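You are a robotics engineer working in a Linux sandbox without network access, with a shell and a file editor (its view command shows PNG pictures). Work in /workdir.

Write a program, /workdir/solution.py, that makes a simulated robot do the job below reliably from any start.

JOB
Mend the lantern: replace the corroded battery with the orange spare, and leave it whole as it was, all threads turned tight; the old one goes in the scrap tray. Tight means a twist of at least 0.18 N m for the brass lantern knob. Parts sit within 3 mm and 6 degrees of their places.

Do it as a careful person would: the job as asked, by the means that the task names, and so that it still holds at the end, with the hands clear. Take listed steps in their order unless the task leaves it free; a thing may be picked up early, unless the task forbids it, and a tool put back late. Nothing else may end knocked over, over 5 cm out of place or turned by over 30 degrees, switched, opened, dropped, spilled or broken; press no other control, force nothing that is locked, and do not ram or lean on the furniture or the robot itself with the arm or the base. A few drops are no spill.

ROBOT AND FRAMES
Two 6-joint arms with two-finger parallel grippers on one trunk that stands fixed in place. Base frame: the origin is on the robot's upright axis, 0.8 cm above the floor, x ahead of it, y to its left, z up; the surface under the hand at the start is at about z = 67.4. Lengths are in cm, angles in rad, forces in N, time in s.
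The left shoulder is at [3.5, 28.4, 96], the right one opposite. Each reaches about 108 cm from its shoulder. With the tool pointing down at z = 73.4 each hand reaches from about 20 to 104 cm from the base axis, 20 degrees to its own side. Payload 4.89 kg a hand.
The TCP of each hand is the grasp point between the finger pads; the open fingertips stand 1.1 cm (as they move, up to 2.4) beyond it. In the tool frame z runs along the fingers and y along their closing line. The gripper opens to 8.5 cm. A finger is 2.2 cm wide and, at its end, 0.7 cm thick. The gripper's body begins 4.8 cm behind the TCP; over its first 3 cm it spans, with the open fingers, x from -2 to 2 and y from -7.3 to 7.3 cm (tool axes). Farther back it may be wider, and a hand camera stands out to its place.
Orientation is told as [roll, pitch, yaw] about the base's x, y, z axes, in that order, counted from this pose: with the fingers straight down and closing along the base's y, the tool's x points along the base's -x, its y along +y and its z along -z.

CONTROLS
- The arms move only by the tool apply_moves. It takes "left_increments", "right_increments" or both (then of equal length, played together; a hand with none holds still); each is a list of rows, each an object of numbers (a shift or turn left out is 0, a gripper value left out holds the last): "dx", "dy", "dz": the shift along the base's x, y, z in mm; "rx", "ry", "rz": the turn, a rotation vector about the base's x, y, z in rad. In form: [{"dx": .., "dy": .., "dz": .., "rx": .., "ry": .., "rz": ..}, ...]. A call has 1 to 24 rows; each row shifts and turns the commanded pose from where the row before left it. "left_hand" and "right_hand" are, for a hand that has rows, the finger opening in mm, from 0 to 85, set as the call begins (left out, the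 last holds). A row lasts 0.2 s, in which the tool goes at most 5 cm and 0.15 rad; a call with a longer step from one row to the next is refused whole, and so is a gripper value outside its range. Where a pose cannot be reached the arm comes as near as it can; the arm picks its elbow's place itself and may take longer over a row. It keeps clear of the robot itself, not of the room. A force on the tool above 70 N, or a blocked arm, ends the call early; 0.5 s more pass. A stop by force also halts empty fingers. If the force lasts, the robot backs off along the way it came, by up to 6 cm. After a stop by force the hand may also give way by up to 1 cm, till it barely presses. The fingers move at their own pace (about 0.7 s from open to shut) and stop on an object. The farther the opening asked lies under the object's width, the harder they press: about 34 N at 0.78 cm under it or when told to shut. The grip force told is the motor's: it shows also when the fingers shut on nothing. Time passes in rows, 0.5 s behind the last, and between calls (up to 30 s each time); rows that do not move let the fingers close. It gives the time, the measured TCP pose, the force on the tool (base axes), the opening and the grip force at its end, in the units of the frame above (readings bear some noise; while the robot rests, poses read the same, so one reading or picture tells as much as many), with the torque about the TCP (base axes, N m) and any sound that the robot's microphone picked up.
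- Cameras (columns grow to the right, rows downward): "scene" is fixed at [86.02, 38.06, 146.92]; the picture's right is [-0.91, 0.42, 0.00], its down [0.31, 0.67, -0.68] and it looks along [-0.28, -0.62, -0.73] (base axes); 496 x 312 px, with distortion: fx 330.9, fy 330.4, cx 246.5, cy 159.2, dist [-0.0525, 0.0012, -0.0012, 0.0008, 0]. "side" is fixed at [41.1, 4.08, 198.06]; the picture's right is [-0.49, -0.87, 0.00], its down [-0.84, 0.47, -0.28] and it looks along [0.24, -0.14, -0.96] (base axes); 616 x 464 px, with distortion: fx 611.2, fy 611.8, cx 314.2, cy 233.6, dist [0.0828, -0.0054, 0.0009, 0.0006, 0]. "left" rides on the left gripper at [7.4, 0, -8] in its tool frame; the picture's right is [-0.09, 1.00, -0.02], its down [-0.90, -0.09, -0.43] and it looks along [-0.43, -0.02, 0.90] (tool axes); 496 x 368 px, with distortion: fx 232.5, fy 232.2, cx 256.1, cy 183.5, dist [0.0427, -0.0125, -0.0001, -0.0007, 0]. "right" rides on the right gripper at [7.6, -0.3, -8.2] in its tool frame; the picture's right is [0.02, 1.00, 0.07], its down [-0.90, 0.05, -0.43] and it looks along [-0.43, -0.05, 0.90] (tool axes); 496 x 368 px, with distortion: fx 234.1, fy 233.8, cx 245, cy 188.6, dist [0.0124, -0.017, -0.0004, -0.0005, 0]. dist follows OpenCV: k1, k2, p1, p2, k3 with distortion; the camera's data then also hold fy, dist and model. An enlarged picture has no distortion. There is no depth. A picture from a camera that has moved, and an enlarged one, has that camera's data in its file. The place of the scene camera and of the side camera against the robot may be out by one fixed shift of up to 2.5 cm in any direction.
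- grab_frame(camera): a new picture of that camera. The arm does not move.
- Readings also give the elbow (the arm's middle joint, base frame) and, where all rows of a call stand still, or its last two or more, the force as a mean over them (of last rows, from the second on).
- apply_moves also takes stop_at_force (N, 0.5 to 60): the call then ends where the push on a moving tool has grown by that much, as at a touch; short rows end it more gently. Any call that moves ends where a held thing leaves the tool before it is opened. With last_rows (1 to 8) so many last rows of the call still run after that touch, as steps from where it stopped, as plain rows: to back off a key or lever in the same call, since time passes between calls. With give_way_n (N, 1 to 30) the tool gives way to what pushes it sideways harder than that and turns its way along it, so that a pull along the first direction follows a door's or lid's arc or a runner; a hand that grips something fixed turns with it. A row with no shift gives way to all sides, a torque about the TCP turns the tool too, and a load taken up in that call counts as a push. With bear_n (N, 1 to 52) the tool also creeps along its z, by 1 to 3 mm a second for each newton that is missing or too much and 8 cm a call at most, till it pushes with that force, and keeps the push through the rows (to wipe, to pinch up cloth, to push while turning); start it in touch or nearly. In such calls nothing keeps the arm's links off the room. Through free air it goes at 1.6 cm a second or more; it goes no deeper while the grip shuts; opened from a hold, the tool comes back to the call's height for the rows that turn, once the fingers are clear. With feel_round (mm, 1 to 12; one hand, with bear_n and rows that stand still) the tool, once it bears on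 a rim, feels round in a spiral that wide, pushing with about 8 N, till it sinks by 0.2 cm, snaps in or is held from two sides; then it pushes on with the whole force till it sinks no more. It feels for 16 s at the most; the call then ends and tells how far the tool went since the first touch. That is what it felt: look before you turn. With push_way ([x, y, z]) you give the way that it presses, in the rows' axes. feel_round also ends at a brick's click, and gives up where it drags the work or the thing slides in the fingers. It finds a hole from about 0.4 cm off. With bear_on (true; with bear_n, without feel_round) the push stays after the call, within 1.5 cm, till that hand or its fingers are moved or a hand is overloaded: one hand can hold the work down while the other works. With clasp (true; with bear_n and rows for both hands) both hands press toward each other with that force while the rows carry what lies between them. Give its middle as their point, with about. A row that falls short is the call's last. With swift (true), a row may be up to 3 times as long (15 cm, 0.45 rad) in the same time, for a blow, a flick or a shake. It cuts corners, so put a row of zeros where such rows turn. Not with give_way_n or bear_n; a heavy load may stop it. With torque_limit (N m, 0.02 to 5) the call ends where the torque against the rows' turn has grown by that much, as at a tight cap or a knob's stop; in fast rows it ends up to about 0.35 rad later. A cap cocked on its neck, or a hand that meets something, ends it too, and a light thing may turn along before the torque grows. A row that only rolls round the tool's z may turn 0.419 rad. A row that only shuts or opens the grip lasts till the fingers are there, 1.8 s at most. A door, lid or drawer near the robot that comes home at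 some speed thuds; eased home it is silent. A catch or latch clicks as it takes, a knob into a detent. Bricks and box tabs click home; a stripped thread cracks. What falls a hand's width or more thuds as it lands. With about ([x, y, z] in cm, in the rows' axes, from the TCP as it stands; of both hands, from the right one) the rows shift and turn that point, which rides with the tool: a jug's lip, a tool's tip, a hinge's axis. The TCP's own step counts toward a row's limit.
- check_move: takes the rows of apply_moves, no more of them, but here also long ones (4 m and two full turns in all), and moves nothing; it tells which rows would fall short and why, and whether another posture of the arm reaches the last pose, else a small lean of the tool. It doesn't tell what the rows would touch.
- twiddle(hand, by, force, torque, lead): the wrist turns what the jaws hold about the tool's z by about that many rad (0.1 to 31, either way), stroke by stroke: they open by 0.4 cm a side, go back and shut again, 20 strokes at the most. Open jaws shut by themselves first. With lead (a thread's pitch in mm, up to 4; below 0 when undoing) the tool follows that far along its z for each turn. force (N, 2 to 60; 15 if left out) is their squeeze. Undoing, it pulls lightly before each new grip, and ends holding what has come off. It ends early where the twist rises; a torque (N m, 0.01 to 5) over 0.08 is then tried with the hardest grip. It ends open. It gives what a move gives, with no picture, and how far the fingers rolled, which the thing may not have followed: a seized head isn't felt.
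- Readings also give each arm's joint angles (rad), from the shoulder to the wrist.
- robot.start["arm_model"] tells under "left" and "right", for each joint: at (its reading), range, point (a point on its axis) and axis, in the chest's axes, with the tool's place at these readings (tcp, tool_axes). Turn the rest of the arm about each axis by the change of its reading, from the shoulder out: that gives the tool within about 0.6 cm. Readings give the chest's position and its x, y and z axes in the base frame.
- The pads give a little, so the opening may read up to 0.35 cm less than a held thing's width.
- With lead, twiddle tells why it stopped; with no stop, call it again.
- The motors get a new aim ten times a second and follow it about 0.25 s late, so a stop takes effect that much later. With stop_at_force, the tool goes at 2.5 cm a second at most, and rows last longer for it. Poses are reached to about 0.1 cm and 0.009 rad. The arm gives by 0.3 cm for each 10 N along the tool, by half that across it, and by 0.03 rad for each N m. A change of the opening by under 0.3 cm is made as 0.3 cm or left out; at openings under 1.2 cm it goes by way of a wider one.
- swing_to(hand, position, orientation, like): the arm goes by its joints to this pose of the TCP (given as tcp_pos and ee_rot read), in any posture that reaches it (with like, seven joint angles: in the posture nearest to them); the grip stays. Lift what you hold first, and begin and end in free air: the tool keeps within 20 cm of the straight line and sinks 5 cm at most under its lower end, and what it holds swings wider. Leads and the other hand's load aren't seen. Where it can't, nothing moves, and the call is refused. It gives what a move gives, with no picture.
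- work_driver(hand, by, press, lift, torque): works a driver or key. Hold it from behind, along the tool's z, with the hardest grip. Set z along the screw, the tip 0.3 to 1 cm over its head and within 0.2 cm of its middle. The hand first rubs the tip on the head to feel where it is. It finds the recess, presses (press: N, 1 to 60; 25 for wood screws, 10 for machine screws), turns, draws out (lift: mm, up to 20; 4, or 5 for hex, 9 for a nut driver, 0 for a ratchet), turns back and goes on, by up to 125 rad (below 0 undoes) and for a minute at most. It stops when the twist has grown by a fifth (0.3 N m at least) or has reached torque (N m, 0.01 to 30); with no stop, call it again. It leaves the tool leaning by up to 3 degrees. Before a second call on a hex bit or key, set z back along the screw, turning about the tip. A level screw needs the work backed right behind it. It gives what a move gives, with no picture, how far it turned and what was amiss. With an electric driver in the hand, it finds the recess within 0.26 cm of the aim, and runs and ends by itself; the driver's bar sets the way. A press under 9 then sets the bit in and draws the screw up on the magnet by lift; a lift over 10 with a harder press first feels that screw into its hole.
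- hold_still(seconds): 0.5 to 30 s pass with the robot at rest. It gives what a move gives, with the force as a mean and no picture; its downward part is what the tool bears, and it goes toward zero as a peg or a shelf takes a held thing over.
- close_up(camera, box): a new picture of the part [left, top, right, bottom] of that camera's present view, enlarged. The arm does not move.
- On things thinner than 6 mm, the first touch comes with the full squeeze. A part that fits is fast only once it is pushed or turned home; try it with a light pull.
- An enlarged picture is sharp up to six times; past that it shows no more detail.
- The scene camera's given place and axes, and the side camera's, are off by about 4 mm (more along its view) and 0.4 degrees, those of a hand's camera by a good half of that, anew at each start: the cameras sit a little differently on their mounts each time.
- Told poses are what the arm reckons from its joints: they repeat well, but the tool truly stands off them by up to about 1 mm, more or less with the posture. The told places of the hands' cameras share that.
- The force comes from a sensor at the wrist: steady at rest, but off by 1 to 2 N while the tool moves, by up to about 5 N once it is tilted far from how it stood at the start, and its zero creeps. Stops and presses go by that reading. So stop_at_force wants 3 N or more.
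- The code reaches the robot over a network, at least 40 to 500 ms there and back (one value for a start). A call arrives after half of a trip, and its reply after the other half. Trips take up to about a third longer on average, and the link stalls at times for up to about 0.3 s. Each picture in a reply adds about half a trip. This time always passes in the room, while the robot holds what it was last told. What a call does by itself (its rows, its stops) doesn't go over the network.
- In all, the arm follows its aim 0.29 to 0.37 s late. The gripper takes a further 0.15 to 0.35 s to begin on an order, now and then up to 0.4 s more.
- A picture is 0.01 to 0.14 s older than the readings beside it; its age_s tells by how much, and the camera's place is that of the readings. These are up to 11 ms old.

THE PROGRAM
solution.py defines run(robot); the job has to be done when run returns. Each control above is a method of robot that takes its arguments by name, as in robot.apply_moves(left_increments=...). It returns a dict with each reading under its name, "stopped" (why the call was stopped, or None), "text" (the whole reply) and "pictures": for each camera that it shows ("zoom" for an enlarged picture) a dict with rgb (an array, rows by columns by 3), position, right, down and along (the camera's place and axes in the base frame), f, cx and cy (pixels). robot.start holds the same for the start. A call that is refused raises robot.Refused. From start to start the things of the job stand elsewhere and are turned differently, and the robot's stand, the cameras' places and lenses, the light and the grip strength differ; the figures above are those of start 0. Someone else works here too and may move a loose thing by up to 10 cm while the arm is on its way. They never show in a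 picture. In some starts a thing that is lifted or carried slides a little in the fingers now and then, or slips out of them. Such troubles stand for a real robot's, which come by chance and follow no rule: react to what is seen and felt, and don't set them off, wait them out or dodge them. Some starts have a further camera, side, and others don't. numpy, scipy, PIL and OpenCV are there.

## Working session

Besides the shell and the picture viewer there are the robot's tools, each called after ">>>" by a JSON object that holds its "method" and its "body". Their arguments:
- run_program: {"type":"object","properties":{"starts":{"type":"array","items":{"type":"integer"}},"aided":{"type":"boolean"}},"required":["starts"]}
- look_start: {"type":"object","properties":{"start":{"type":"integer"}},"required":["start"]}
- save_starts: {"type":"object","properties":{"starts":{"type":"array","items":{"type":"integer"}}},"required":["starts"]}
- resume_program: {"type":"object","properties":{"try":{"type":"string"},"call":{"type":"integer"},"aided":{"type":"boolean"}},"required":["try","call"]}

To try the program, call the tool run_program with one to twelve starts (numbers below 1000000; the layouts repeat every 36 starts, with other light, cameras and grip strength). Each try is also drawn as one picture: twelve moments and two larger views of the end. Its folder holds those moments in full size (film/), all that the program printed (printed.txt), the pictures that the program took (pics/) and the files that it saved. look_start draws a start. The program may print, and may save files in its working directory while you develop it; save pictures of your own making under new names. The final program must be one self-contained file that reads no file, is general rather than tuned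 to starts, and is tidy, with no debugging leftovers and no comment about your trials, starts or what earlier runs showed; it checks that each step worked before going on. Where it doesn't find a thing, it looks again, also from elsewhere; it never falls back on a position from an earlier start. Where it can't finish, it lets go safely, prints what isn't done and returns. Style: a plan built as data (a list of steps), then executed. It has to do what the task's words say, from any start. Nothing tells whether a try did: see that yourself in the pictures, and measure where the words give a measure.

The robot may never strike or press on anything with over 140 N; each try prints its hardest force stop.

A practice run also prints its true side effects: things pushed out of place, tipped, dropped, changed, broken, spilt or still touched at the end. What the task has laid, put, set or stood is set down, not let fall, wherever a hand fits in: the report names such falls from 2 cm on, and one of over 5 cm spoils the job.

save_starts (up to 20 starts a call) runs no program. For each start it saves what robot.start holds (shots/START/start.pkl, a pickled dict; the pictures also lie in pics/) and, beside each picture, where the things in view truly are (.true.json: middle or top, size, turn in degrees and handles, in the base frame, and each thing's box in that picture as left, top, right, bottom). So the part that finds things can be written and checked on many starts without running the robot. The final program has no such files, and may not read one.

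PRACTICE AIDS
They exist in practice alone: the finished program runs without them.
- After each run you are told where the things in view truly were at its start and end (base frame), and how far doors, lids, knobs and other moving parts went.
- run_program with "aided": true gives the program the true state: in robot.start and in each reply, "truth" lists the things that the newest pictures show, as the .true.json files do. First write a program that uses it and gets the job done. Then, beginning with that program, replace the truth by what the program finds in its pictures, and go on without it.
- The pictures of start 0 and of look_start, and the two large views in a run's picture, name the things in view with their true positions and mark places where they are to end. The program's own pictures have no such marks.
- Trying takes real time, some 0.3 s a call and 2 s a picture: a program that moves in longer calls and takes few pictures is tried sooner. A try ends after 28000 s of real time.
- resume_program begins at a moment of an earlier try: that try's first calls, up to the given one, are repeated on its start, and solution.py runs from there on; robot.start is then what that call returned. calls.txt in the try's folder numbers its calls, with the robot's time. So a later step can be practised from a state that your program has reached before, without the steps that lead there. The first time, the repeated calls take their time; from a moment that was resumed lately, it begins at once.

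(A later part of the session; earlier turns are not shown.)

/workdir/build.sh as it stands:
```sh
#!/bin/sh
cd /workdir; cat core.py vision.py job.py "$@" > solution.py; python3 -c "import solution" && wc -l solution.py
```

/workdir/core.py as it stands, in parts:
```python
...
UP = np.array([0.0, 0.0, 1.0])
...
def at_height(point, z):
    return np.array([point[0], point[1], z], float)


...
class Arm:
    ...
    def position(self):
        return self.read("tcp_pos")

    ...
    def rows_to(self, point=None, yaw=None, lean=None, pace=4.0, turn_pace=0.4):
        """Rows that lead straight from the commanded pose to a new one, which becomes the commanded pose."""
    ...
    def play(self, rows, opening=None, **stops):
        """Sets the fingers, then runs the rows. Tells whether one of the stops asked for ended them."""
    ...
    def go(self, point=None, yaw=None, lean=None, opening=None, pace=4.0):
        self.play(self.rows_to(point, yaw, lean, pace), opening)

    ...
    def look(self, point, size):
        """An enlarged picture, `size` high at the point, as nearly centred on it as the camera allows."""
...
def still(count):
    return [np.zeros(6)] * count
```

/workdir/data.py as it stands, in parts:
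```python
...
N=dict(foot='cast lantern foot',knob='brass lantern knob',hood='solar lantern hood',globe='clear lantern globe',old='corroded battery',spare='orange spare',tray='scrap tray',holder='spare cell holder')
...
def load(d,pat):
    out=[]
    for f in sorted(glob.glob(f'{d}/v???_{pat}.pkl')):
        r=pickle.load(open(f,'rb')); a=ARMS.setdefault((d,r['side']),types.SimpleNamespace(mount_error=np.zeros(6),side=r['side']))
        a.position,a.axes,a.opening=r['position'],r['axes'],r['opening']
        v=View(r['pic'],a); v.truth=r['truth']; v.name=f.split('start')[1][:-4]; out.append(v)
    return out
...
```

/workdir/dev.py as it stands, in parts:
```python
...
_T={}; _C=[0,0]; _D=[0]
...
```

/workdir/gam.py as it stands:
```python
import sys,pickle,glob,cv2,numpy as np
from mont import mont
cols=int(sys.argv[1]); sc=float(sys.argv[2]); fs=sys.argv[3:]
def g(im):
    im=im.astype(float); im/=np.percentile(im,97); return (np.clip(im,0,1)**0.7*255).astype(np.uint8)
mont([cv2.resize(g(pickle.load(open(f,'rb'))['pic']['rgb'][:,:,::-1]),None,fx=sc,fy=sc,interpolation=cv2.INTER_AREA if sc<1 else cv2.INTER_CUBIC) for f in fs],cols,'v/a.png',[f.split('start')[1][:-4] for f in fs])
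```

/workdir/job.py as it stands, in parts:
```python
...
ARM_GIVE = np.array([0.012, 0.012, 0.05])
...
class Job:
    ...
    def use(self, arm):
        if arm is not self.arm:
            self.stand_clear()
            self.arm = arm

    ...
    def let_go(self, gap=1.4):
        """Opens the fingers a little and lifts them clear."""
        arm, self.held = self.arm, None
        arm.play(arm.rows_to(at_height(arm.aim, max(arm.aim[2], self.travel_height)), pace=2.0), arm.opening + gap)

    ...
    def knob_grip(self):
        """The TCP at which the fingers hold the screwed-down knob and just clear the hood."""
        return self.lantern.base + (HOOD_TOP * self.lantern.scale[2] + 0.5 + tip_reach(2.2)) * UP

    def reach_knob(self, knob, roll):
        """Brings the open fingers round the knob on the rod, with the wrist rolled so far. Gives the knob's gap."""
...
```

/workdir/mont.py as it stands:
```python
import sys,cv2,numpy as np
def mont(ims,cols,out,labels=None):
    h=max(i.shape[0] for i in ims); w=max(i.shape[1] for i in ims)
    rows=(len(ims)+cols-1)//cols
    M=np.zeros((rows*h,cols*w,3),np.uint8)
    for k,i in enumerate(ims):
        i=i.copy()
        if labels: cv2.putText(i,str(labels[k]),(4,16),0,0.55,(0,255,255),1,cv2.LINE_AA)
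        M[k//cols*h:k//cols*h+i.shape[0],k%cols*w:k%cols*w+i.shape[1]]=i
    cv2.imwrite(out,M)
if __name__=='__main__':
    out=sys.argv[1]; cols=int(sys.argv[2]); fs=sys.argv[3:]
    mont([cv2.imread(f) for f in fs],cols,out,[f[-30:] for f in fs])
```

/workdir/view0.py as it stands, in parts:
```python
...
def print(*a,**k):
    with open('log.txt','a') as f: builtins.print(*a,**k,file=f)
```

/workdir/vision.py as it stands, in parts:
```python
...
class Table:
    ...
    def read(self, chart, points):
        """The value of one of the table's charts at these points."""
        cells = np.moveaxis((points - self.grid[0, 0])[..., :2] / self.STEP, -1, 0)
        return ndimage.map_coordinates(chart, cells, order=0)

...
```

View /workdir/start0/pics/000_scene.png

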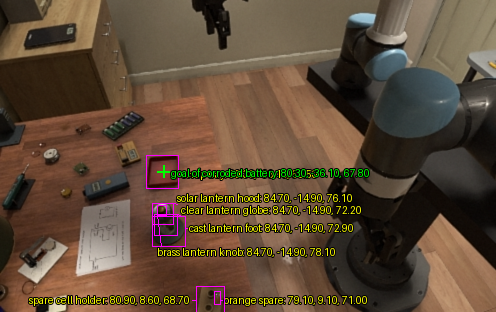

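```bash
cd /workdir && cat data.py | head -30; python3 - <<'E'
import pickle,glob
from data import N
for s in range(20):
    import json
    T={}
    for f in glob.glob(f'shots/{s}/pics/*.true.json'):
        d=json.load(open(f)); d=d if isinstance(d,list) else d.get('things',d)
        for t in d: T[t['name']]=t
    if s==0: print(T[N['knob']],T[N['hood']],T[N['foot']])
    k=[k for k in T[N['foot']] if k in('middle','center','pos','centre')][0]
    print(s,T[N['foot']][k])
E
```

```text
import pickle,glob,types,numpy as np,cv2,time
exec(open('core.py').read()+open('vision.py').read())
from mont import mont
N=dict(foot='cast lantern foot',knob='brass lantern knob',hood='solar lantern hood',globe='clear lantern globe',old='corroded battery',spare='orange spare',tray='scrap tray',holder='spare cell holder')
DIRS=sorted(glob.glob('runs/009_start*')+glob.glob('runs/010_start*'),key=lambda s:int(s.split('start')[1]))
ARMS={}
def load(d,pat):
    out=[]
    for f in sorted(glob.glob(f'{d}/v???_{pat}.pkl')):
        r=pickle.load(open(f,'rb')); a=ARMS.setdefault((d,r['side']),types.SimpleNamespace(mount_error=np.zeros(6),side=r['side']))
        a.position,a.axes,a.opening=r['position'],r['axes'],r['opening']
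        v=View(r['pic'],a); v.truth=r['truth']; v.name=f.split('start')[1][:-4]; out.append(v)
    return out
def tbase(v,n):
    t=v.truth[N[n]]; return np.array([t['centre'][0],t['centre'][1],t['foot_top_z'][0]])
def tscale(v):
    s=v.truth[N['foot']]['size']; return np.array([s[0]/9,s[0]/9,s[2]/11])
def bright(v):
    im=v.picture['rgb'][:,:,::-1].astype(float); im/=np.percentile(im,97); return np.ascontiguousarray((np.clip(im,0,1)**0.7*255).astype(np.uint8))
def draw(v,*bodies,sc=1):
    im=cv2.resize(bright(v),None,fx=sc,fy=sc,interpolation=cv2.INTER_CUBIC if sc>=1 else cv2.INTER_AREA)
    for b,c in zip(bodies,((0,255,0),(255,0,255),(255,255,0))):
        for p in b.trace(v,*b.outline(v))[0]: cv2.circle(im,tuple(int(x) for x in np.rint(((p+.5)*sc-.5)*16)),14,c,-1,cv2.LINE_AA,4)
    return im
def getcal(d):
    c=pickle.load(open(d+'/cal.pk','rb')); ARMS.setdefault((d,c[0]),types.SimpleNamespace(side=c[0])).mount_error=c[1]; return c
{'name': 'brass lantern knob', 'centre': [84.7, -14.9, 78.1], 'size': [2.2, 2.2, 1.9], 'yaw': 175.0, 'tilt': 0, 'foot_top_z': [77.2, 79.1], 'box': [72, 300, 91, 317]} {'name': 'solar lantern hood', 'centre': [84.7, -14.9, 76.1], 'size': [5.2, 5.1, 2.1], 'yaw': -37.0, 'tilt': 0, 'foot_top_z': [75.0, 77.1], 'box': [69, 286, 106, 314]} {'name': 'cast lantern foot', 'centre': [84.7, -14.9, 72.9], 'size': [9.0, 9.0, 11.0], 'yaw': -37.0, 'tilt': 0, 'foot_top_z': [67.4, 78.4], 'box': [89, 248, 136, 283]}
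0 [84.7, -14.9, 72.9]
1 [78.2, -23.3, 73.6]
2 [81.4, 5.7, 75.9]
3 [79.9, 34.5, 72.9]
4 [92.3, 20.8, 69.0]
5 [73.4, 37.9, 69.8]
6 [81.0, 6.0, 71.1]
7 [83.0, -8.9, 72.1]
8 [86.2, 6.5, 73.3]
9 [85.9, -2.2, 78.0]
10 [81.1, 29.9, 72.6]
11 [78.5, -15.4, 74.5]
12 [81.0, 10.1, 78.0]
13 [75.9, 13.1, 72.6]
14 [92.4, -17.9, 75.0]
15 [80.2, 7.4, 75.8]
16 [86.5, -9.1, 74.0]
17 [79.2, 26.1, 75.7]
18 [75.0, 6.0, 69.5]
19 [89.3, 17.5, 68.8]
```

```bash
cd /workdir && cat > exp1.py <<'E'

def _rel():
    k,f,h=(_T[n] for n in('brass lantern knob','cast lantern foot','solar lantern hood'))
    return k['yaw'],f['yaw'],h['yaw'],k['foot_top_z'][0]-h['foot_top_z'][1]
def experiment(job,knob):
    arm=job.arm
    def row(tag,idle,t0):
        arm.robot.grab_frame(camera=arm.side) if False else None
        with open('exp.txt','a') as f: builtins.print(tag,*np.round([arm.yaw,arm.read('ee_rot')[2],*(arm.force-idle),arm.twist-t0,arm.opening,arm.position[2]-job.knob_grip()[2],arm.aim[2]-job.knob_grip()[2],*_rel(),*arm.read('wrist_torque')[:2],arm.read('gripper_force')],3),file=f)
    def turn(tag,press,step,count,stop,roll):
        job.reach_knob(knob,roll)
        arm.look(job.lantern.base+5*UP,30.0)
        ts=[]
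        for _ in range(3): arm.play(still(2)); ts.append(arm.twist)
        t0=np.mean(ts); grip,idle=arm.aim,arm.force
        arm.play(arm.rows_to(grip-min(1.2,press*0.04)*UP,pace=0.3)+still(2),opening=0.0); row(tag,idle,t0)
        over=0
        for i in range(count):
            ease=np.clip((arm.force-idle-press*UP)*ARM_GIVE,-0.9,0.3)
            if arm.position[2]<job.knob_grip()[2]-0.3: break
            arm.play(arm.rows_to(arm.aim+ease,pace=0.3)+arm.rows_to(yaw=arm.yaw+step)+still(3)); row(tag,idle,t0)
            if arm.twist-t0>stop: break
        for _ in range(2): arm.play(still(3)); row(tag+'h',idle,t0)
        arm.go(at_height(grip,arm.position[2]),pace=0.3); row(tag+'r',idle,t0)
        job.let_go(); row(tag+'o',idle,t0)
    turn('U0',24,0.15,14,9,-1.5)
    turn('T14',14,-0.15,20,0.3,1.5)
    turn('U1',24,0.2,9,9,-1.5)
    turn('T40',40,-0.15,20,0.3,1.5)
    turn('U2',28,0.15,14,9,-1.5)
    turn('T26',26,-0.15,20,0.3,1.5)
PLAN=PLAN[:4]+[('exp',experiment,'knob')]
TRIES=1
E
./build.sh dev.py exp1.py
```

```text
1379 solution.py
```

>>> {"method": "run_program", "body": {"starts": [0,1,4,6,8,10,14,15,16,19], "aided": true}}

```text
start 0: the program ran to its end; ended at 418 s after 215 calls; force stops 0; side effects: none; picture: runs/015_start0/film.png
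truly, at the start (base frame, cm): cast lantern foot middle [84.7, -14.9, 72.9], turned -37.0 degrees; clear lantern globe middle [84.7, -14.9, 72.2], turned -37.0 degrees; solar lantern hood middle [84.7, -14.9, 76.1], turned -37.0 degrees; orange spare middle [79.1, 9.1, 71.0], turned 138.0 degrees; brass lantern knob middle [84.7, -14.9, 78.1], turned 175.0 degrees; corroded battery middle [83.7, -14.2, 72.5], turned -37.0 degrees; scrap top [80.3, -36.1, 67.8], turned -107.0 degrees; spare cell holder middle [80.9, 8.6, 68.7], turned -120.0 degrees; scrap tray middle [80.3, -36.1, 68.5], turned -107.0 degrees
truly, at the end (base frame, cm): cast lantern foot middle [84.9, -14.7, 72.9], turned -37.0 degrees; clear lantern globe middle [84.9, -14.7, 72.2], turned -38.0 degrees; solar lantern hood middle [84.9, -14.7, 76.1], turned -37.0 degrees; orange spare middle [79.1, 9.1, 71.0], turned 138.0 degrees; brass lantern knob middle [84.9, -14.7, 78.1], turned 2.0 degrees; corroded battery middle [84.0, -14.0, 72.5], turned -37.0 degrees; scrap top [80.3, -36.1, 67.8], turned -107.0 degrees; blank sheet middle [101.3, -20.8, 67.4], its own corners [[96.4, -9.3, 67.4], [92.8, -30.0, 67.4], [106.2, -32.3, 67.4], [109.8, -11.6, 67.4]], 100% lying open; circuit drawing middle [101.2, -21.3, 67.5], its own corners [[96.6, -9.6, 67.5], [92.4, -30.3, 67.5], [105.8, -33.0, 67.6], [110.0, -12.4, 67.5]], 100% lying open; scrap tray middle [80.3, -36.1, 68.5], turned -107.0 degrees; spare cell holder middle [80.9, 8.6, 68.7], turned -120.0 degrees; tachometer button middle [97.0, -37.1, 70.2], slid to -0.0 (shut 0.0, open 0.2); optical tachometer middle [98.2, -37.0, 68.8], turned -87.0 degrees; white rotor middle [115.3, -22.7, 70.0], turned -151.0 degrees; solar transmitter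 board middle [116.1, -5.8, 68.1], turned -101.0 degrees; tile-mounted pulse motor middle [117.5, -19.7, 70.6], turned -138.0 degrees
truly, parts that move: tachometer button slides from 0 (shut) to 2 (open) mm: -0 at the start, -0 to -0 on the way, -0 at the end; tester jaw slides from 9 (shut) to 0 (open) mm: 0 at the start, 0 to 0 on the way, 0 at the end
The lantern is mended.

start 1: the program ran to its end; ended at 403 s after 214 calls; force stops 0; side effects: the hand isn't clear of gl knob; picture: runs/015_start1/film.png
truly, at the start (base frame, cm): cast lantern foot middle [78.2, -23.3, 73.6], turned -148.0 degrees; clear lantern globe middle [78.2, -23.3, 72.9], turned -148.0 degrees; solar lantern hood middle [78.2, -23.3, 76.7], turned -148.0 degrees; orange spare middle [80.6, 2.9, 71.8], turned -107.0 degrees; brass lantern knob middle [78.2, -23.3, 78.7], turned -100.0 degrees; corroded battery middle [79.2, -22.6, 73.2], turned -148.0 degrees; scrap top [74.8, -46.3, 68.6], turned -104.0 degrees; spare cell holder middle [79.3, 5.4, 69.5], turned -92.0 degrees; scrap tray middle [74.8, -46.3, 69.3], turned -104.0 degrees
truly, at the end (base frame, cm): cast lantern foot middle [78.4, -23.4, 73.6], turned -147.0 degrees; clear lantern globe middle [78.4, -23.4, 72.9], turned -147.0 degrees; solar lantern hood middle [78.4, -23.4, 76.7], turned -147.0 degrees; orange spare middle [80.6, 2.9, 71.8], turned -107.0 degrees; brass lantern knob middle [78.4, -23.4, 78.7], turned 87.0 degrees; corroded battery middle [79.4, -22.8, 73.2], turned -147.0 degrees; scrap top [74.8, -46.3, 68.6], turned -104.0 degrees; circuit drawing middle [97.2, -28.8, 68.3], its own corners [[93.0, -17.3, 68.3], [88.5, -37.4, 68.3], [101.5, -40.3, 68.4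], [106.0, -20.2, 68.3]], 100% lying open; blank sheet middle [97.3, -28.3, 68.3], its own corners [[92.7, -16.9, 68.3], [88.9, -37.1, 68.3], [101.9, -39.6, 68.3], [105.8, -19.5, 68.3]], 100% lying open; scrap tray middle [74.8, -46.3, 69.3], turned -104.0 degrees; spare cell holder middle [79.3, 5.4, 69.5], turned -92.0 degrees; tachometer button middle [97.8, -46.2, 71.3], slid to -0.0 (shut 0.0, open 0.2); optical tachometer middle [98.6, -45.6, 69.8], turned -54.0 degrees; copper pickup ring middle [109.8, -22.2, 68.8], turned to 0.5 degrees (shut -20.0, open 20.0); tile-mounted pulse motor middle [113.1, -28.1, 71.0], turned -77.0 degrees; battery tester middle [87.5, -57.7, 69.6], turned -115.0 degrees
truly, parts that move: tachometer button slides from 0 (shut) to 2 (open) mm: -0 at the start, -0 to -0 on the way, -0 at the end; copper pickup ring turns from -20 (shut) to 20 (open) degrees: 0.5 at the start, 0.5 to 0.5 on the way, 0.5 at the end; tester jaw slides from 9 (shut) to 0 (open) mm: 0 at the start, 0 to 0 on the way, 0 at the end
The lantern is mended.

start 4: the program ran to its end; ended at 375 s after 214 calls; force stops 0; side effects: the hand isn't clear of gl knob; picture: runs/015_start4/film.png
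truly, at the start (base frame, cm): cast lantern foot middle [92.3, 20.8, 69.0], turned -15.0 degrees; clear lantern globe middle [92.3, 20.8, 68.3], turned -15.0 degrees; solar lantern hood middle [92.3, 20.8, 71.8], turned -15.0 degrees; orange spare middle [90.0, 37.9, 67.2], turned 27.0 degrees; brass lantern knob middle [92.3, 20.8, 73.8], turned 91.0 degrees; corroded battery middle [91.1, 21.2, 68.6], turned -15.0 degrees; scrap top [95.0, 2.0, 64.3], turned -77.0 degrees; spare cell holder middle [88.0, 40.9, 65.1], turned -87.0 degrees
truly, at the end (base frame, cm): cast lantern foot middle [92.2, 20.4, 69.0], turned -13.0 degrees; clear lantern globe middle [92.3, 20.4, 68.3], turned -13.0 degrees; solar lantern hood middle [92.3, 20.4, 71.8], turned -13.0 degrees; orange spare middle [90.0, 37.9, 67.2], turned 27.0 degrees; brass lantern knob middle [92.2, 20.4, 73.7], turned -80.0 degrees; corroded battery middle [91.0, 20.7, 68.6], turned -13.0 degrees; scrap top [95.0, 2.0, 64.3], turned -77.0 degrees; scrap tray middle [95.0, 2.0, 65.0], turned -77.0 degrees; blank sheet middle [111.8, 20.6, 63.9], its own corners [[103.7, 29.4, 64.0], [107.1, 9.6, 63.9], [119.9, 11.8, 63.9], [116.5, 31.6, 63.9]], 100% lying open; circuit drawing middle [111.9, 20.1, 64.0], its own corners [[104.0, 29.2, 64.0], [106.8, 9.3, 64.0], [119.7, 11.1, 64.1], [116.9, 30.9, 64.0]], 100% lying open; spare cell holder middle [88.0, 40.9, 65.1], turned -87.0 degrees; tachometer button middle [110.3, 5.6, 66.8], slid to -0.0 (shut 0.0, open 0.2); optical tachometer middle [111.4, 5.8, 65.4], turned -79.0 degrees; solar transmitter board middle [120.1, 35.6, 64.7], turned -89.0 degrees; yellow rotor middle [123.3, 10.2, 65.7], turned -104.0 degrees; white rotor middle [126.3, 21.8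, 66.3], turned -119.0 degrees
truly, parts that move: tachometer button slides from 0 (shut) to 2 (open) mm: -0 at the start, -0 to -0 on the way, -0 at the end
The lantern is mended.

start 6: the program ran to its end; ended at 423 s after 212 calls; force stops 0; side effects: the hand isn't clear of gl knob; picture: runs/015_start6/film.png
truly, at the start (base frame, cm): cast lantern foot middle [81.0, 6.0, 71.1], turned -133.0 degrees; clear lantern globe middle [81.0, 6.0, 70.4], turned -133.0 degrees; solar lantern hood middle [81.0, 6.0, 73.9], turned -133.0 degrees; orange spare middle [78.5, 19.0, 69.4], turned 32.0 degrees; brass lantern knob middle [81.0, 6.0, 75.9], turned 64.0 degrees; corroded battery middle [81.8, 6.9, 70.7], turned -133.0 degrees; scrap top [79.7, -23.8, 66.5], turned -99.0 degrees; spare cell holder middle [80.1, 19.3, 67.3], turned -106.0 degrees; scrap tray middle [79.7, -23.8, 67.2], turned -99.0 degrees; light meter middle [97.4, 29.2, 67.7], turned -119.0 degrees
truly, at the end (base frame, cm): cast lantern foot middle [81.1, 5.9, 71.1], turned -135.0 degrees; clear lantern globe middle [81.1, 5.9, 70.4], turned -135.0 degrees; solar lantern hood middle [81.1, 5.9, 73.9], turned -135.0 degrees; orange spare middle [78.5, 19.0, 69.4], turned 32.0 degrees; brass lantern knob middle [81.1, 5.9, 75.8], turned -110.0 degrees; corroded battery middle [82.0, 6.8, 70.7], turned -135.0 degrees; scrap top [79.7, -23.8, 66.5], turned -99.0 degrees; spare cell holder middle [80.1, 19.3, 67.3], turned -106.0 degrees; blank sheet middle [102.0, -10.1, 66.1], its own corners [[95.2, 0.0, 66.1], [95.4, -20.5, 66.1], [108.7, -20.3, 66.1], [108.5, 0.2, 66.1]], 100% lying open; circuit drawing middle [101.9, -10.7, 66.2], its own corners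 [[95.5, -0.3, 66.2], [95.1, -20.8, 66.2], [108.4, -21.1, 66.3], [108.8, -0.5, 66.2]], 100% lying open; light meter middle [97.4, 29.2, 67.7], turned -119.0 degrees; scrap tray middle [79.7, -23.8, 67.2], turned -99.0 degrees; copper pickup ring middle [113.3, 3.6, 66.6], turned to -1.1 degrees (shut -20.0, open 20.0); solar transmitter board middle [115.0, 7.1, 66.8], turned -89.0 degrees; tile-mounted pulse motor middle [115.1, -3.5, 69.1], turned -92.0 degrees; black plastic cover middle [117.7, 16.7, 67.1], turned -80.0 degrees
truly, parts that move: light meter power button slides from 0 (shut) to 2 (open) mm: -0 at the start, -0 to -0 on the way, -0 at the end; copper pickup ring turns from -20 (shut) to 20 (open) degrees: -1.1 at the start, -1.1 to -1.1 on the way, -1.1 at the end; toy robot body turns from -16 (shut) to 16 (open) degrees: -0 at the start, -0 to -0 on the way, -0 at the end; flashlight button slides from 0 (shut) to 2 (open) mm: -0 at the start, -0 to -0 on the way, -0 at the end
The lantern is mended.

start 8: the program ran to its end; ended at 143 s after 88 calls; force stops 0; side effects: none; picture: runs/015_start8/film.png
truly, at the start (base frame, cm): cast lantern foot middle [86.2, 6.5, 73.3], turned -85.0 degrees; clear lantern globe middle [86.2, 6.5, 72.6], turned -85.0 degrees; solar lantern hood middle [86.2, 6.5, 76.3], turned -85.0 degrees; orange spare middle [82.0, 30.7, 71.4], turned 147.0 degrees; brass lantern knob middle [86.2, 6.5, 78.3], turned -85.0 degrees; corroded battery middle [86.1, 7.7, 72.8], turned -85.0 degrees; scrap top [88.2, -9.0, 68.3], turned -94.0 degrees; scrap tray middle [88.2, -9.0, 69.0], turned -94.0 degrees
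truly, at the end (base frame, cm): cast lantern foot middle [86.5, 6.4, 73.3], turned -88.0 degrees; clear lantern globe middle [86.5, 6.4, 72.5], turned -87.0 degrees; solar lantern hood middle [86.6, 6.5, 76.3], turned -87.0 degrees; orange spare middle [82.0, 30.7, 71.4], turned 147.0 degrees; brass lantern knob middle [86.5, 6.4, 78.3], turned -86.0 degrees; corroded battery middle [86.5, 7.6, 72.8], turned -88.0 degrees; scrap top [88.2, -9.0, 68.3], turned -94.0 degrees
truly, parts that move: tachometer button slides from 0 (shut) to 2 (open) mm: -0 at the start, -0 to -0 on the way, -0 at the end; pickup leads turns from -4 (shut) to 30 (open) degrees: -1.3 at the start, -1.3 to -1.3 on the way, -1.3 at the end; copper pickup ring turns from -20 (shut) to 20 (open) degrees: -2.8 at the start, -2.8 to -2.8 on the way, -2.8 at the end
Trouble: stopped in row 4 (left hand): the held thing left the tool; the commanded pose is now the measured one
Not done: exp.

start 10: the program ran to its end; ended at 280 s after 139 calls; force stops 0; side effects: the hand isn't clear of gl knob; picture: runs/015_start10/film.png
truly, at the start (base frame, cm): cast lantern foot middle [81.1, 29.9, 72.6], turned -135.0 degrees; clear lantern globe middle [81.1, 29.9, 71.9], turned -135.0 degrees; solar lantern hood middle [81.1, 29.9, 75.4], turned -135.0 degrees; orange spare middle [80.4, 42.8, 70.8], turned -113.0 degrees; brass lantern knob middle [81.1, 29.9, 77.4], turned -19.0 degrees; corroded battery middle [81.9, 30.7, 72.2], turned -135.0 degrees; scrap top [88.3, 4.9, 67.9], turned -114.0 degrees; spare cell holder middle [79.5, 44.1, 68.7], turned -111.0 degrees
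truly, at the end (base frame, cm): cast lantern foot middle [81.1, 29.9, 72.6], turned -136.0 degrees; clear lantern globe middle [81.1, 29.9, 71.9], turned -136.0 degrees; solar lantern hood middle [81.1, 29.9, 75.4], turned -136.0 degrees; orange spare middle [80.4, 42.8, 70.8], turned -113.0 degrees; brass lantern knob middle [81.1, 29.9, 77.3], turned -176.0 degrees; corroded battery middle [82.0, 30.7, 72.2], turned -136.0 degrees; scrap top [88.3, 4.9, 67.9], turned -114.0 degrees; spare cell holder middle [79.5, 44.1, 68.7], turned -111.0 degrees; blank sheet middle [100.4, 24.2, 67.6], its own corners [[91.8, 32.5, 67.6], [96.4, 13.0, 67.6], [109.0, 15.9, 67.6], [104.5, 35.4, 67.6]], 100% lying open; circuit drawing middle [100.5, 23.7, 67.6], its own corners [[92.1, 32.2, 67.6], [96.1, 12.6, 67.6], [108.8, 15.1, 67.7], [104.9, 34.8, 67.6]], 100% lying open; scrap tray middle [88.3, 4.9, 68.6], turned -114.0 degrees; solar transmitter board middle [105.4, 41.1, 68.2], turned -73.0 degrees; light meter power button middle [88.8, 56.4, 69.6], slid to -0.0 (shut 0.0, open 0.2); black plastic cover middle [101.2, 50.0, 68.5], turned -31.0 degrees; copper pickup ring middle [110.6, 36.0, 68.0], turned to -2.6 degrees (shut -20.0, open 20.0); light meter middle [89.5, 59.2, 69.0], turned -13.0 degrees
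truly, parts that move: light meter power button slides from 0 (shut) to 2 (open) mm: -0 at the start, -0 to -0 on the way, -0 at the end; copper pickup ring turns from -20 (shut) to 20 (open) degrees: -2.6 at the start, -2.6 to -2.6 on the way, -2.6 at the end
The lantern is mended.

start 14: the program ran to its end; ended at 231 s after 136 calls; force stops 0; side effects: the hand isn't clear of gl knob; picture: runs/015_start14/film.png
truly, at the start (base frame, cm): cast lantern foot middle [92.4, -17.9, 75.0], turned -86.0 degrees; clear lantern globe middle [92.4, -17.9, 74.2], turned -86.0 degrees; solar lantern hood middle [92.4, -17.9, 78.0], turned -86.0 degrees; orange spare middle [97.7, 11.0, 73.1], turned -43.0 degrees; brass lantern knob middle [92.4, -17.9, 79.9], turned -86.0 degrees; scrap top [86.7, -35.3, 70.0], turned -95.0 degrees; scrap tray middle [86.7, -35.3, 70.8], turned -95.0 degrees
truly, at the end (base frame, cm): cast lantern foot middle [90.4, -18.1, 75.0], turned -88.0 degrees; clear lantern globe middle [90.4, -18.1, 74.2], turned -88.0 degrees; solar lantern hood middle [90.3, -18.1, 78.0], turned -88.0 degrees; orange spare middle [97.7, 11.0, 73.1], turned -43.0 degrees; brass lantern knob middle [90.4, -18.1, 79.9], turned -111.0 degrees; scrap top [86.7, -35.3, 70.0], turned -95.0 degrees; scrap tray middle [86.7, -35.3, 70.8], turned -95.0 degrees; circuit drawing middle [111.6, -19.9, 69.7], its own corners [[106.4, -8.4, 69.7], [103.3, -29.3, 69.7], [116.8, -31.3, 69.9], [119.9, -10.5, 69.7]], 100% lying open; blank sheet middle [111.7, -19.4, 69.7], its own corners [[106.2, -8.1, 69.7], [103.7, -29.0, 69.7], [117.2, -30.6, 69.7], [119.8, -9.7, 69.7]], 100% lying open; tachometer button middle [110.1, -39.2, 72.7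], slid to -0.0 (shut 0.0, open 0.2); optical tachometer middle [111.3, -39.2, 71.2], turned -89.0 degrees; spare cell holder middle [98.7, 11.3, 70.9], turned -85.0 degrees; pickup leads middle [123.2, -11.6, 70.6], turned to -0.7 degrees (shut -4.0, open 30.0); white rotor middle [124.5, -18.9, 72.3], turned -111.0 degrees; tile-mounted pulse motor middle [124.3, -15.3, 72.8], turned -98.0 degrees; copper pickup ring middle [123.2, -7.8, 70.1], turned to -1.3 degrees (shut -20.0, open 20.0)
truly, parts that move: tachometer button slides from 0 (shut) to 2 (open) mm: -0 at the start, -0 to -0 on the way, -0 at the end; pickup leads turns from -4 (shut) to 30 (open) degrees: -0.7 at the start, -0.7 to -0.7 on the way, -0.7 at the end; copper pickup ring turns from -20 (shut) to 20 (open) degrees: -1.3 at the start, -1.3 to -1.3 on the way, -1.3 at the end
The lantern is mended.

start 15: the program ran to its end; ended at 312 s after 203 calls; force stops 0; side effects: the hand isn't clear of gl knob; picture: runs/015_start15/film.png
truly, at the start (base frame, cm): cast lantern foot middle [80.2, 7.4, 75.8], turned -74.0 degrees; clear lantern globe middle [80.2, 7.4, 75.1], turned -74.0 degrees; solar lantern hood middle [80.2, 7.4, 78.7], turned -74.0 degrees; orange spare middle [84.2, 21.2, 74.0], turned -43.0 degrees; brass lantern knob middle [80.2, 7.4, 80.6], turned -74.0 degrees; corroded battery middle [79.8, 8.5, 75.4], turned -74.0 degrees; scrap top [95.1, -20.8, 71.0], turned -106.0 degrees; spare cell holder middle [85.8, 24.0, 71.9], turned -76.0 degrees; light meter power button middle [95.4, 40.4, 72.9], slid to -0.0 (shut 0.0, open 0.2)
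truly, at the end (base frame, cm): cast lantern foot middle [80.3, 7.4, 75.8], turned -76.0 degrees; clear lantern globe middle [80.3, 7.4, 75.1], turned -76.0 degrees; solar lantern hood middle [80.3, 7.3, 78.7], turned -77.0 degrees; orange spare middle [84.2, 21.2, 74.0], turned -43.0 degrees; brass lantern knob middle [80.3, 7.4, 80.6], turned -86.0 degrees; corroded battery middle [80.0, 8.5, 75.4], turned -76.0 degrees; scrap top [95.1, -20.8, 71.0], turned -106.0 degrees; spare cell holder middle [85.8, 24.0, 71.9], turned -76.0 degrees; blank sheet middle [107.8, 0.3, 70.7], its own corners [[100.0, 9.6, 70.7], [102.5, -10.5, 70.7], [115.5, -9.0, 70.7], [113.1, 11.2, 70.7]], 100% lying open; circuit drawing middle [107.8, -0.2, 70.7], its own corners [[100.4, 9.3, 70.7], [102.2, -10.9, 70.7], [115.2, -9.7, 70.9], [113.4, 10.5, 70.7]], 100% lying open; scrap tray middle [95.1, -20.8, 71.7], turned -106.0 degrees; light meter power button middle [95.4, 40.4, 72.9], slid to -0.0 (shut 0.0, open 0.2); tachometer button middle [108.5, -16.9, 73.3], slid to -0.0 (shut 0.0, open 0.2); optical tachometer middle [109.5, -16.5, 72.0], turned -71.0 degrees; light meter middle [98.8, 40.3, 72.2], turned -92.0 degrees; copper pickup ring middle [117.3, 14.3, 71.2], turned to -0.0 degrees (shut -20.0, open 20.0)
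truly, parts that move: light meter power button slides from 0 (shut) to 2 (open) mm: -0 at the start, -0 to -0 on the way, -0 at the end; tachometer button slides from 0 (shut) to 2 (open) mm: -0 at the start, -0 to -0 on the way, -0 at the end; copper pickup ring turns from -20 (shut) to 20 (open) degrees: -0 at the start, -0 to -0 on the way, -0 at the end
The lantern is mended.

start 16: the program ran to its end; ended at 349 s after 199 calls; force stops 0; side effects: the hand isn't clear of gl knob; picture: runs/015_start16/film.png
truly, at the start (base frame, cm): cast lantern foot middle [86.5, -9.1, 74.0], turned -117.0 degrees; clear lantern globe middle [86.5, -9.1, 73.3], turned -117.0 degrees; solar lantern hood middle [86.5, -9.1, 76.9], turned -117.0 degrees; orange spare middle [93.1, 10.6, 72.3], turned -93.0 degrees; brass lantern knob middle [86.5, -9.1, 78.8], turned 120.0 degrees; corroded battery middle [87.0, -8.0, 73.6], turned -117.0 degrees; scrap top [88.1, -40.3, 69.4], turned -97.0 degrees
truly, at the end (base frame, cm): cast lantern foot middle [86.6, -9.2, 74.0], turned -114.0 degrees; clear lantern globe middle [86.6, -9.2, 73.3], turned -114.0 degrees; solar lantern hood middle [86.6, -9.2, 76.9], turned -114.0 degrees; orange spare middle [93.1, 10.6, 72.3], turned -93.0 degrees; brass lantern knob middle [86.6, -9.2, 78.8], turned 103.0 degrees; corroded battery middle [87.1, -8.2, 73.6], turned -114.0 degrees; scrap top [88.1, -40.3, 69.4], turned -97.0 degrees; spare cell holder middle [94.0, 10.7, 70.1], turned -78.0 degrees; blank sheet middle [109.0, -19.4, 69.0], its own corners [[103.6, -8.4, 69.0], [101.1, -28.8, 69.0], [114.3, -30.4, 69.0], [116.8, -10.0, 69.0]], 100% lying open; circuit drawing middle [108.9,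 -19.9, 69.0], its own corners [[103.9, -8.7, 69.0], [100.7, -29.0, 69.0], [113.9, -31.1, 69.2], [117.0, -10.8, 69.0]], 100% lying open; scrap tray middle [88.1, -40.3, 70.1], turned -97.0 degrees; tachometer button middle [106.8, -34.3, 72.0], slid to -0.0 (shut 0.0, open 0.2); optical tachometer middle [107.9, -34.2, 70.5], turned -87.0 degrees; light meter middle [109.2, 15.5, 70.5], turned -89.0 degrees; copper pickup ring middle [123.4, -11.4, 69.5], turned to -0.5 degrees (shut -20.0, open 20.0); yellow rotor middle [117.2, -30.6, 70.9], turned -120.0 degrees
truly, parts that move: light meter power button slides from 0 (shut) to 2 (open) mm: -0 at the start, -0 to -0 on the way, -0 at the end; tachometer button slides from 0 (shut) to 2 (open) mm: -0 at the start, -0 to -0 on the way, -0 at the end; copper pickup ring turns from -20 (shut) to 20 (open) degrees: -0.5 at the start, -0.5 to -0.5 on the way, -0.5 at the end
The lantern is mended.

start 19: the program ran to its end; ended at 334 s after 200 calls; force stops 0; side effects: the hand isn't clear of gl knob; picture: runs/015_start19/film.png
truly, at the start (base frame, cm): cast lantern foot middle [89.3, 17.5, 68.8], turned -135.0 degrees; clear lantern globe middle [89.3, 17.5, 68.1], turned -135.0 degrees; solar lantern hood middle [89.3, 17.5, 71.6], turned -135.0 degrees; orange spare middle [78.9, 40.8, 67.1], turned -105.0 degrees; brass lantern knob middle [89.3, 17.5, 73.5], turned 26.0 degrees; corroded battery middle [90.1, 18.4, 68.4], turned -135.0 degrees; scrap top [87.8, -4.6, 64.2], turned -97.0 degrees; scrap tray middle [87.8, -4.6, 64.9], turned -97.0 degrees; spare cell holder middle [78.7, 42.5, 65.0], turned -82.0 degrees
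truly, at the end (base frame, cm): cast lantern foot middle [89.4, 17.7, 68.8], turned -136.0 degrees; clear lantern globe middle [89.4, 17.6, 68.1], turned -136.0 degrees; solar lantern hood middle [89.4, 17.6, 71.6], turned -136.0 degrees; orange spare middle [78.9, 40.8, 67.1], turned -105.0 degrees; brass lantern knob middle [89.4, 17.7, 73.5], turned -12.0 degrees; corroded battery middle [90.3, 18.5, 68.4], turned -136.0 degrees; scrap top [87.8, -4.6, 64.2], turned -97.0 degrees; blank sheet middle [102.1, 15.8, 63.9], its own corners [[94.5, 24.9, 63.9], [96.9, 5.2, 63.9], [109.7, 6.8, 63.9], [107.3, 26.5, 63.9]], 100% lying open; circuit drawing middle [102.1, 15.3, 63.9], its own corners [[94.8, 24.6, 63.9], [96.6, 4.8, 63.9], [109.5, 6.0, 64.1], [107.6, 25.8, 63.9]], 100% lying open; tachometer button middle [103.1, 0.8, 66.7], slid to -0.0 (shut 0.0, open 0.2); optical tachometer middle [104.0, 1.2, 65.3], turned -67.0 degrees; scrap tray middle [87.8, -4.6, 64.9], turned -97.0 degrees; copper pickup ring middle [110.2, 25.5, 64.4], turned to -0.6 degrees (shut -20.0, open 20.0); pickup leads middle [111.8, 22.5, 64.7], turned to -0.1 degrees (shut -4.0, open 30.0); tile-mounted pulse motor middle [114.4, 20.1, 66.7], turned -69.0 degrees; white rotor middle [116.2, 17.3, 66.5], turned -82.0 degrees
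truly, parts that move: tachometer button slides from 0 (shut) to 2 (open) mm: -0 at the start, -0 to -0 on the way, -0 at the end; copper pickup ring turns from -20 (shut) to 20 (open) degrees: -0.6 at the start, -0.6 to -0.6 on the way, -0.6 at the end; pickup leads turns from -4 (shut) to 30 (open) degrees: -0.1 at the start, -0.1 to -0.1 on the way, -0.1 at the end
The lantern is mended.
```

```bash
cd /workdir && cat > pl1.py <<'E'
import sys,glob,numpy as np
import matplotlib; matplotlib.use('Agg'); import matplotlib.pyplot as plt
ds=sorted(glob.glob(f'runs/{sys.argv[1]}_start*'),key=lambda s:int(s.split('start')[1]))
fig,ax=plt.subplots((len(ds)+1)//2,2,figsize=(14,2.7*((len(ds)+1)//2)),squeeze=False)
for d,a in zip(ds,ax.flat):
    try: R=[l.split() for l in open(d+'/exp.txt')]
    except: continue
    tags=np.array([r[0] for r in R]); D=np.array([r[1:] for r in R],float)
    rel=np.degrees(np.unwrap(np.radians((D[:,9]-D[:,10]+20)%360-20)))
    for t in dict.fromkeys(tags):
        if t[-1] in 'hro': continue
        m=tags==t; a.plot(rel[m],D[m,5],'.-',label='%s %.0fN'%(t,np.median(D[m,4])))
    a.set_title(d,fontsize=8); a.grid(); a.legend(fontsize=7,ncol=2); a.invert_xaxis()
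plt.tight_layout(); plt.savefig('v/a.png',dpi=90)
E
python3 pl1.py 015
```

```text
Traceback (most recent call last):
  File "/workdir/pl1.py", line 2, in <module>
    import matplotlib; matplotlib.use('Agg'); import matplotlib.pyplot as plt
    ^^^^^^^^^^^^^^^^^
ModuleNotFoundError: No module named 'matplotlib'
```

View /workdir/v/a.png

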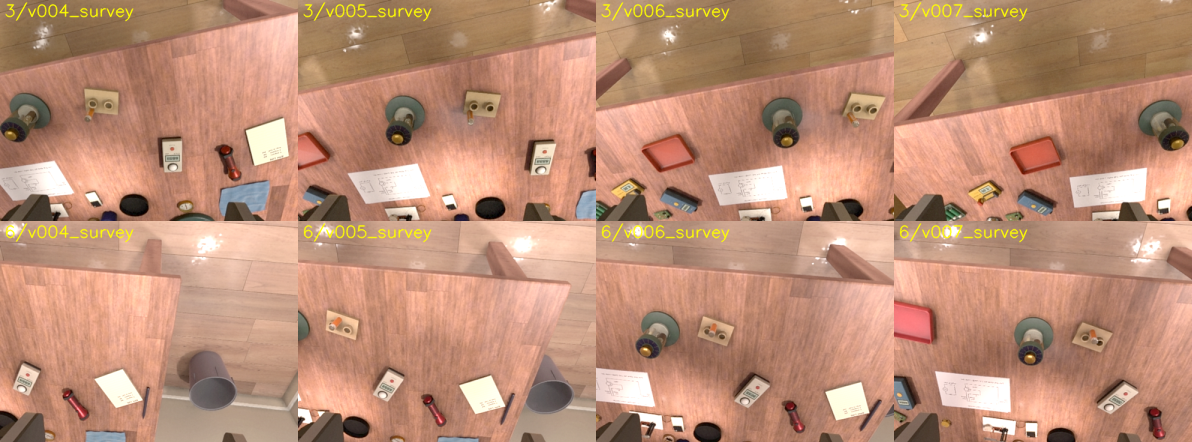

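```bash
cd /workdir && cat > pl1.py <<'E'
import sys,glob,numpy as np,cv2
ds=sorted(glob.glob(f'runs/{sys.argv[1]}_start*'),key=lambda s:int(s.split('start')[1]))
W,H=680,250; im=np.full((H*((len(ds)+1)//2),2*W,3),255,np.uint8)
C=[(150,150,150),(200,0,0),(200,200,0),(0,0,220),(200,100,200),(0,150,0),(0,120,255),(0,0,0)]*3
for i,d in enumerate(ds):
    try: R=[l.split() for l in open(d+'/exp.txt')]
    except: continue
    a=im[i//2*H:i//2*H+H,i%2*W:i%2*W+W]
    tags=np.array([r[0] for r in R]); D=np.array([r[1:] for r in R],float)
    rel=np.degrees(np.unwrap(np.radians((D[:,9]-D[:,10]+20)%360-20)))
    hi=rel.max()+10; lo=min(rel.min()-10,hi-250)
    P=lambda r,t:(int(30+(hi-r)/(hi-lo)*(W-40)),int(H*0.55-t*H*1.3))
    for t in np.arange(-.3,.41,.1): cv2.line(a,P(hi,t),P(lo,t),(220,220,220)); cv2.putText(a,'%.1f'%t,(0,P(0,t)[1]+4),0,.35,(0,0,0))
    for r in range(-360,720,30):
        if lo<r<hi: cv2.line(a,P(r,-.3),P(r,.4),(220,220,220)); cv2.putText(a,str(r),(P(r,0)[0]-8,H-3),0,.35,(0,0,0))
    for j,t in enumerate(t for t in dict.fromkeys(tags) if t[-1] not in 'hro'):
        m=tags==t; p=np.array([P(*q) for q in zip(rel[m],D[m,5])]); cv2.polylines(a,[p],False,C[j],1,cv2.LINE_AA)
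        for q in p: cv2.circle(a,tuple(map(int,q)),2,C[j],-1)
        cv2.putText(a,'%s %.0fN'%(t,np.median(D[m,4])),(40+j%3*75,34+j//3*14),0,.4,C[j])
    cv2.putText(a,d,(40,18),0,.45,(0,0,0))
cv2.imwrite('v/a.png',im)
E
python3 pl1.py 015
```

```text
(no output)
```

View /workdir/v/a.png

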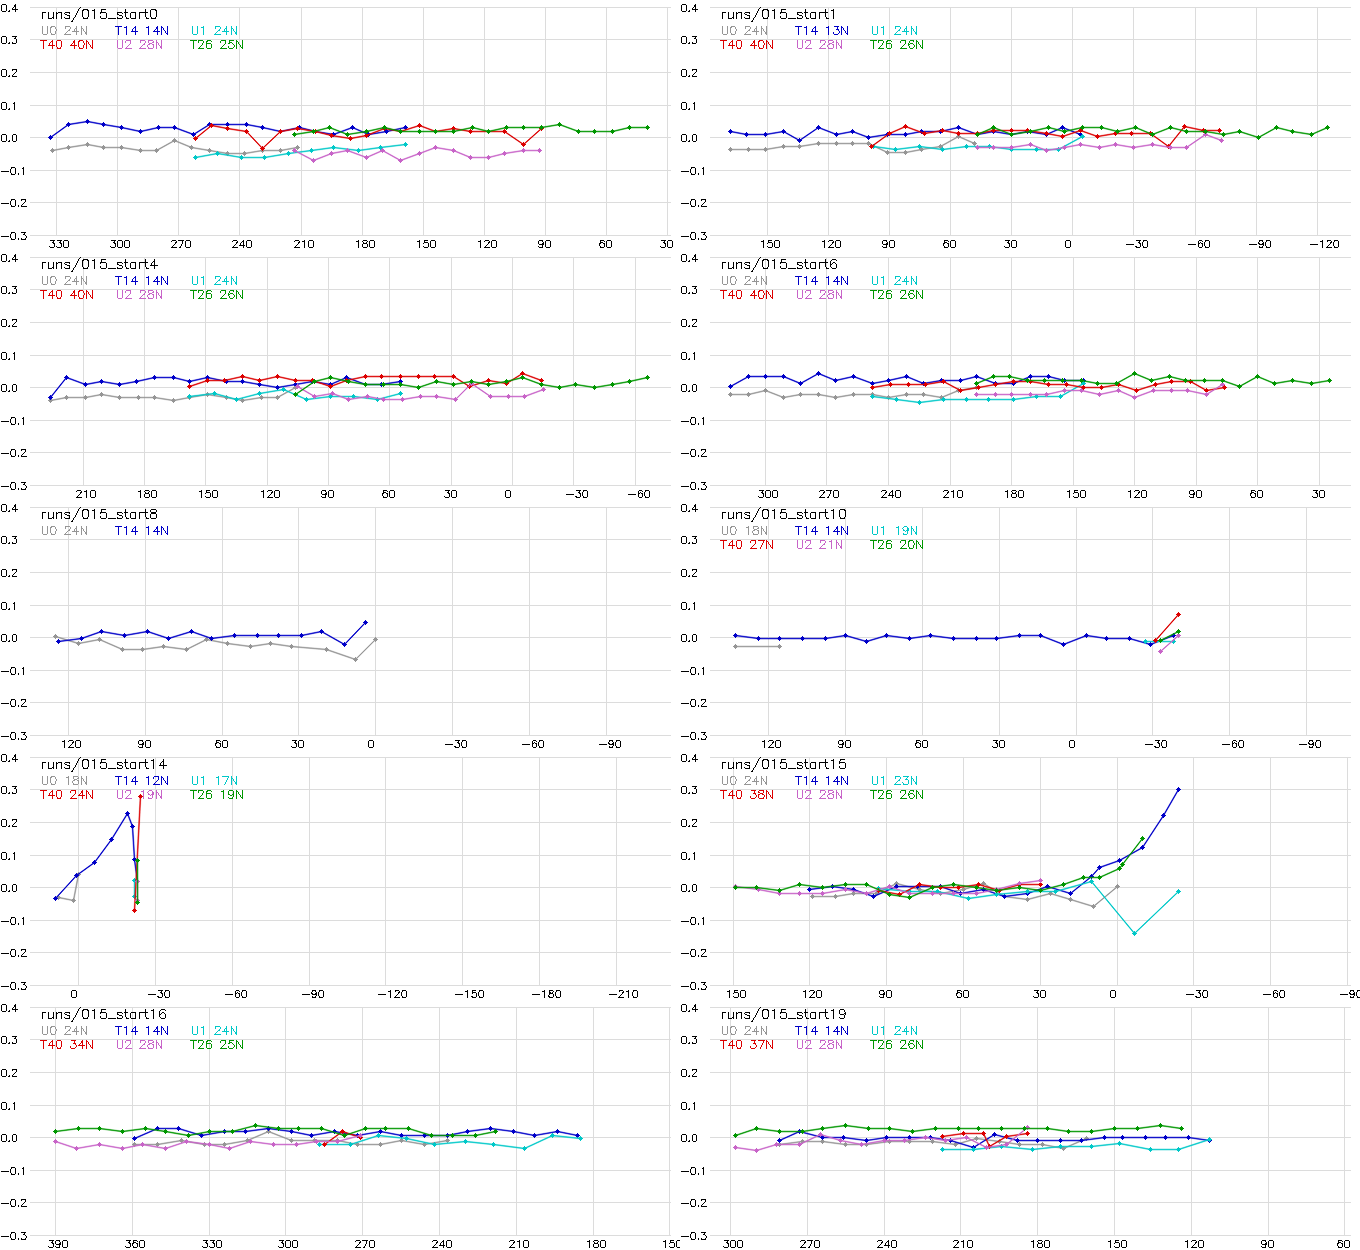

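```bash
cd /workdir
ls runs/015_start15/*.pkl | head -20; python3 gam.py 3 0.9 runs/015_start15/v008* runs/015_start15/v010* runs/015_start6/v012*
```

```text
runs/015_start15/v000_survey.pkl
runs/015_start15/v001_survey.pkl
runs/015_start15/v002_survey.pkl
runs/015_start15/v003_survey.pkl
runs/015_start15/v004_survey.pkl
runs/015_start15/v005_survey.pkl
runs/015_start15/v006_survey.pkl
runs/015_start15/v007_survey.pkl
runs/015_start15/v008_find_foot.pkl
runs/015_start15/v009_measure_lantern.pkl
runs/015_start15/v010_measure_lantern.pkl
runs/015_start15/v011_measure_lantern.pkl
runs/015_start15/v012_measure_lantern.pkl
runs/015_start15/v013_find_foot.pkl
runs/015_start15/v014_find_foot.pkl
runs/015_start15/v015_x.pkl
runs/015_start15/v016_find_foot.pkl
runs/015_start15/v017_x.pkl
runs/015_start15/v018_find_foot.pkl
runs/015_start15/v019_x.pkl
```

View /workdir/v/a.png

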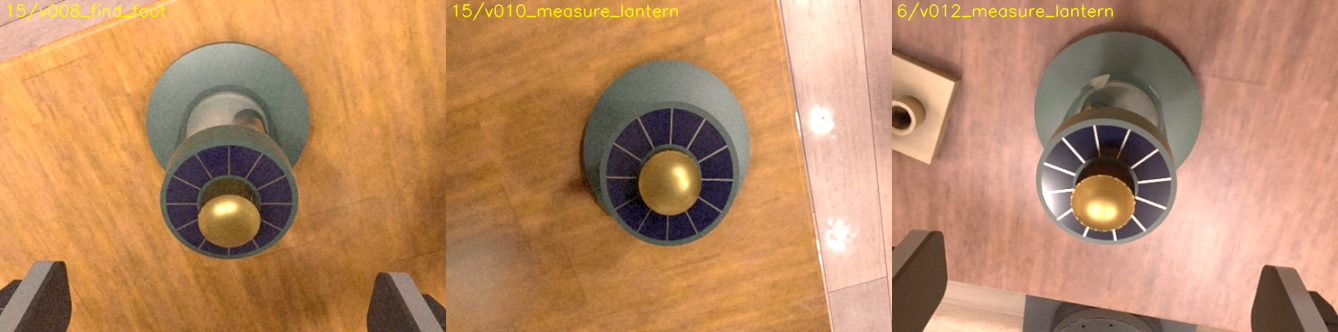

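```bash
cd /workdir && ls runs/014_start9/film | head -20; python3 - <<'E'
import cv2,glob,numpy as np
fs=sorted(glob.glob('runs/015_start15/film/*'))
print([(f,cv2.imread(f).shape) for f in fs[-3:]])
E
```

```text
00_0s.png
01_35s.png
02_67s.png
03_100s.png
04_134s.png
05_173s.png
06_243s.png
07_308s.png
08_397s.png
09_499s.png
10_695s.png
11_785s.png
[('runs/015_start15/film/09_218s.png', (400, 640, 3)), ('runs/015_start15/film/10_271s.png', (400, 640, 3)), ('runs/015_start15/film/11_312s.png', (400, 640, 3))]
```

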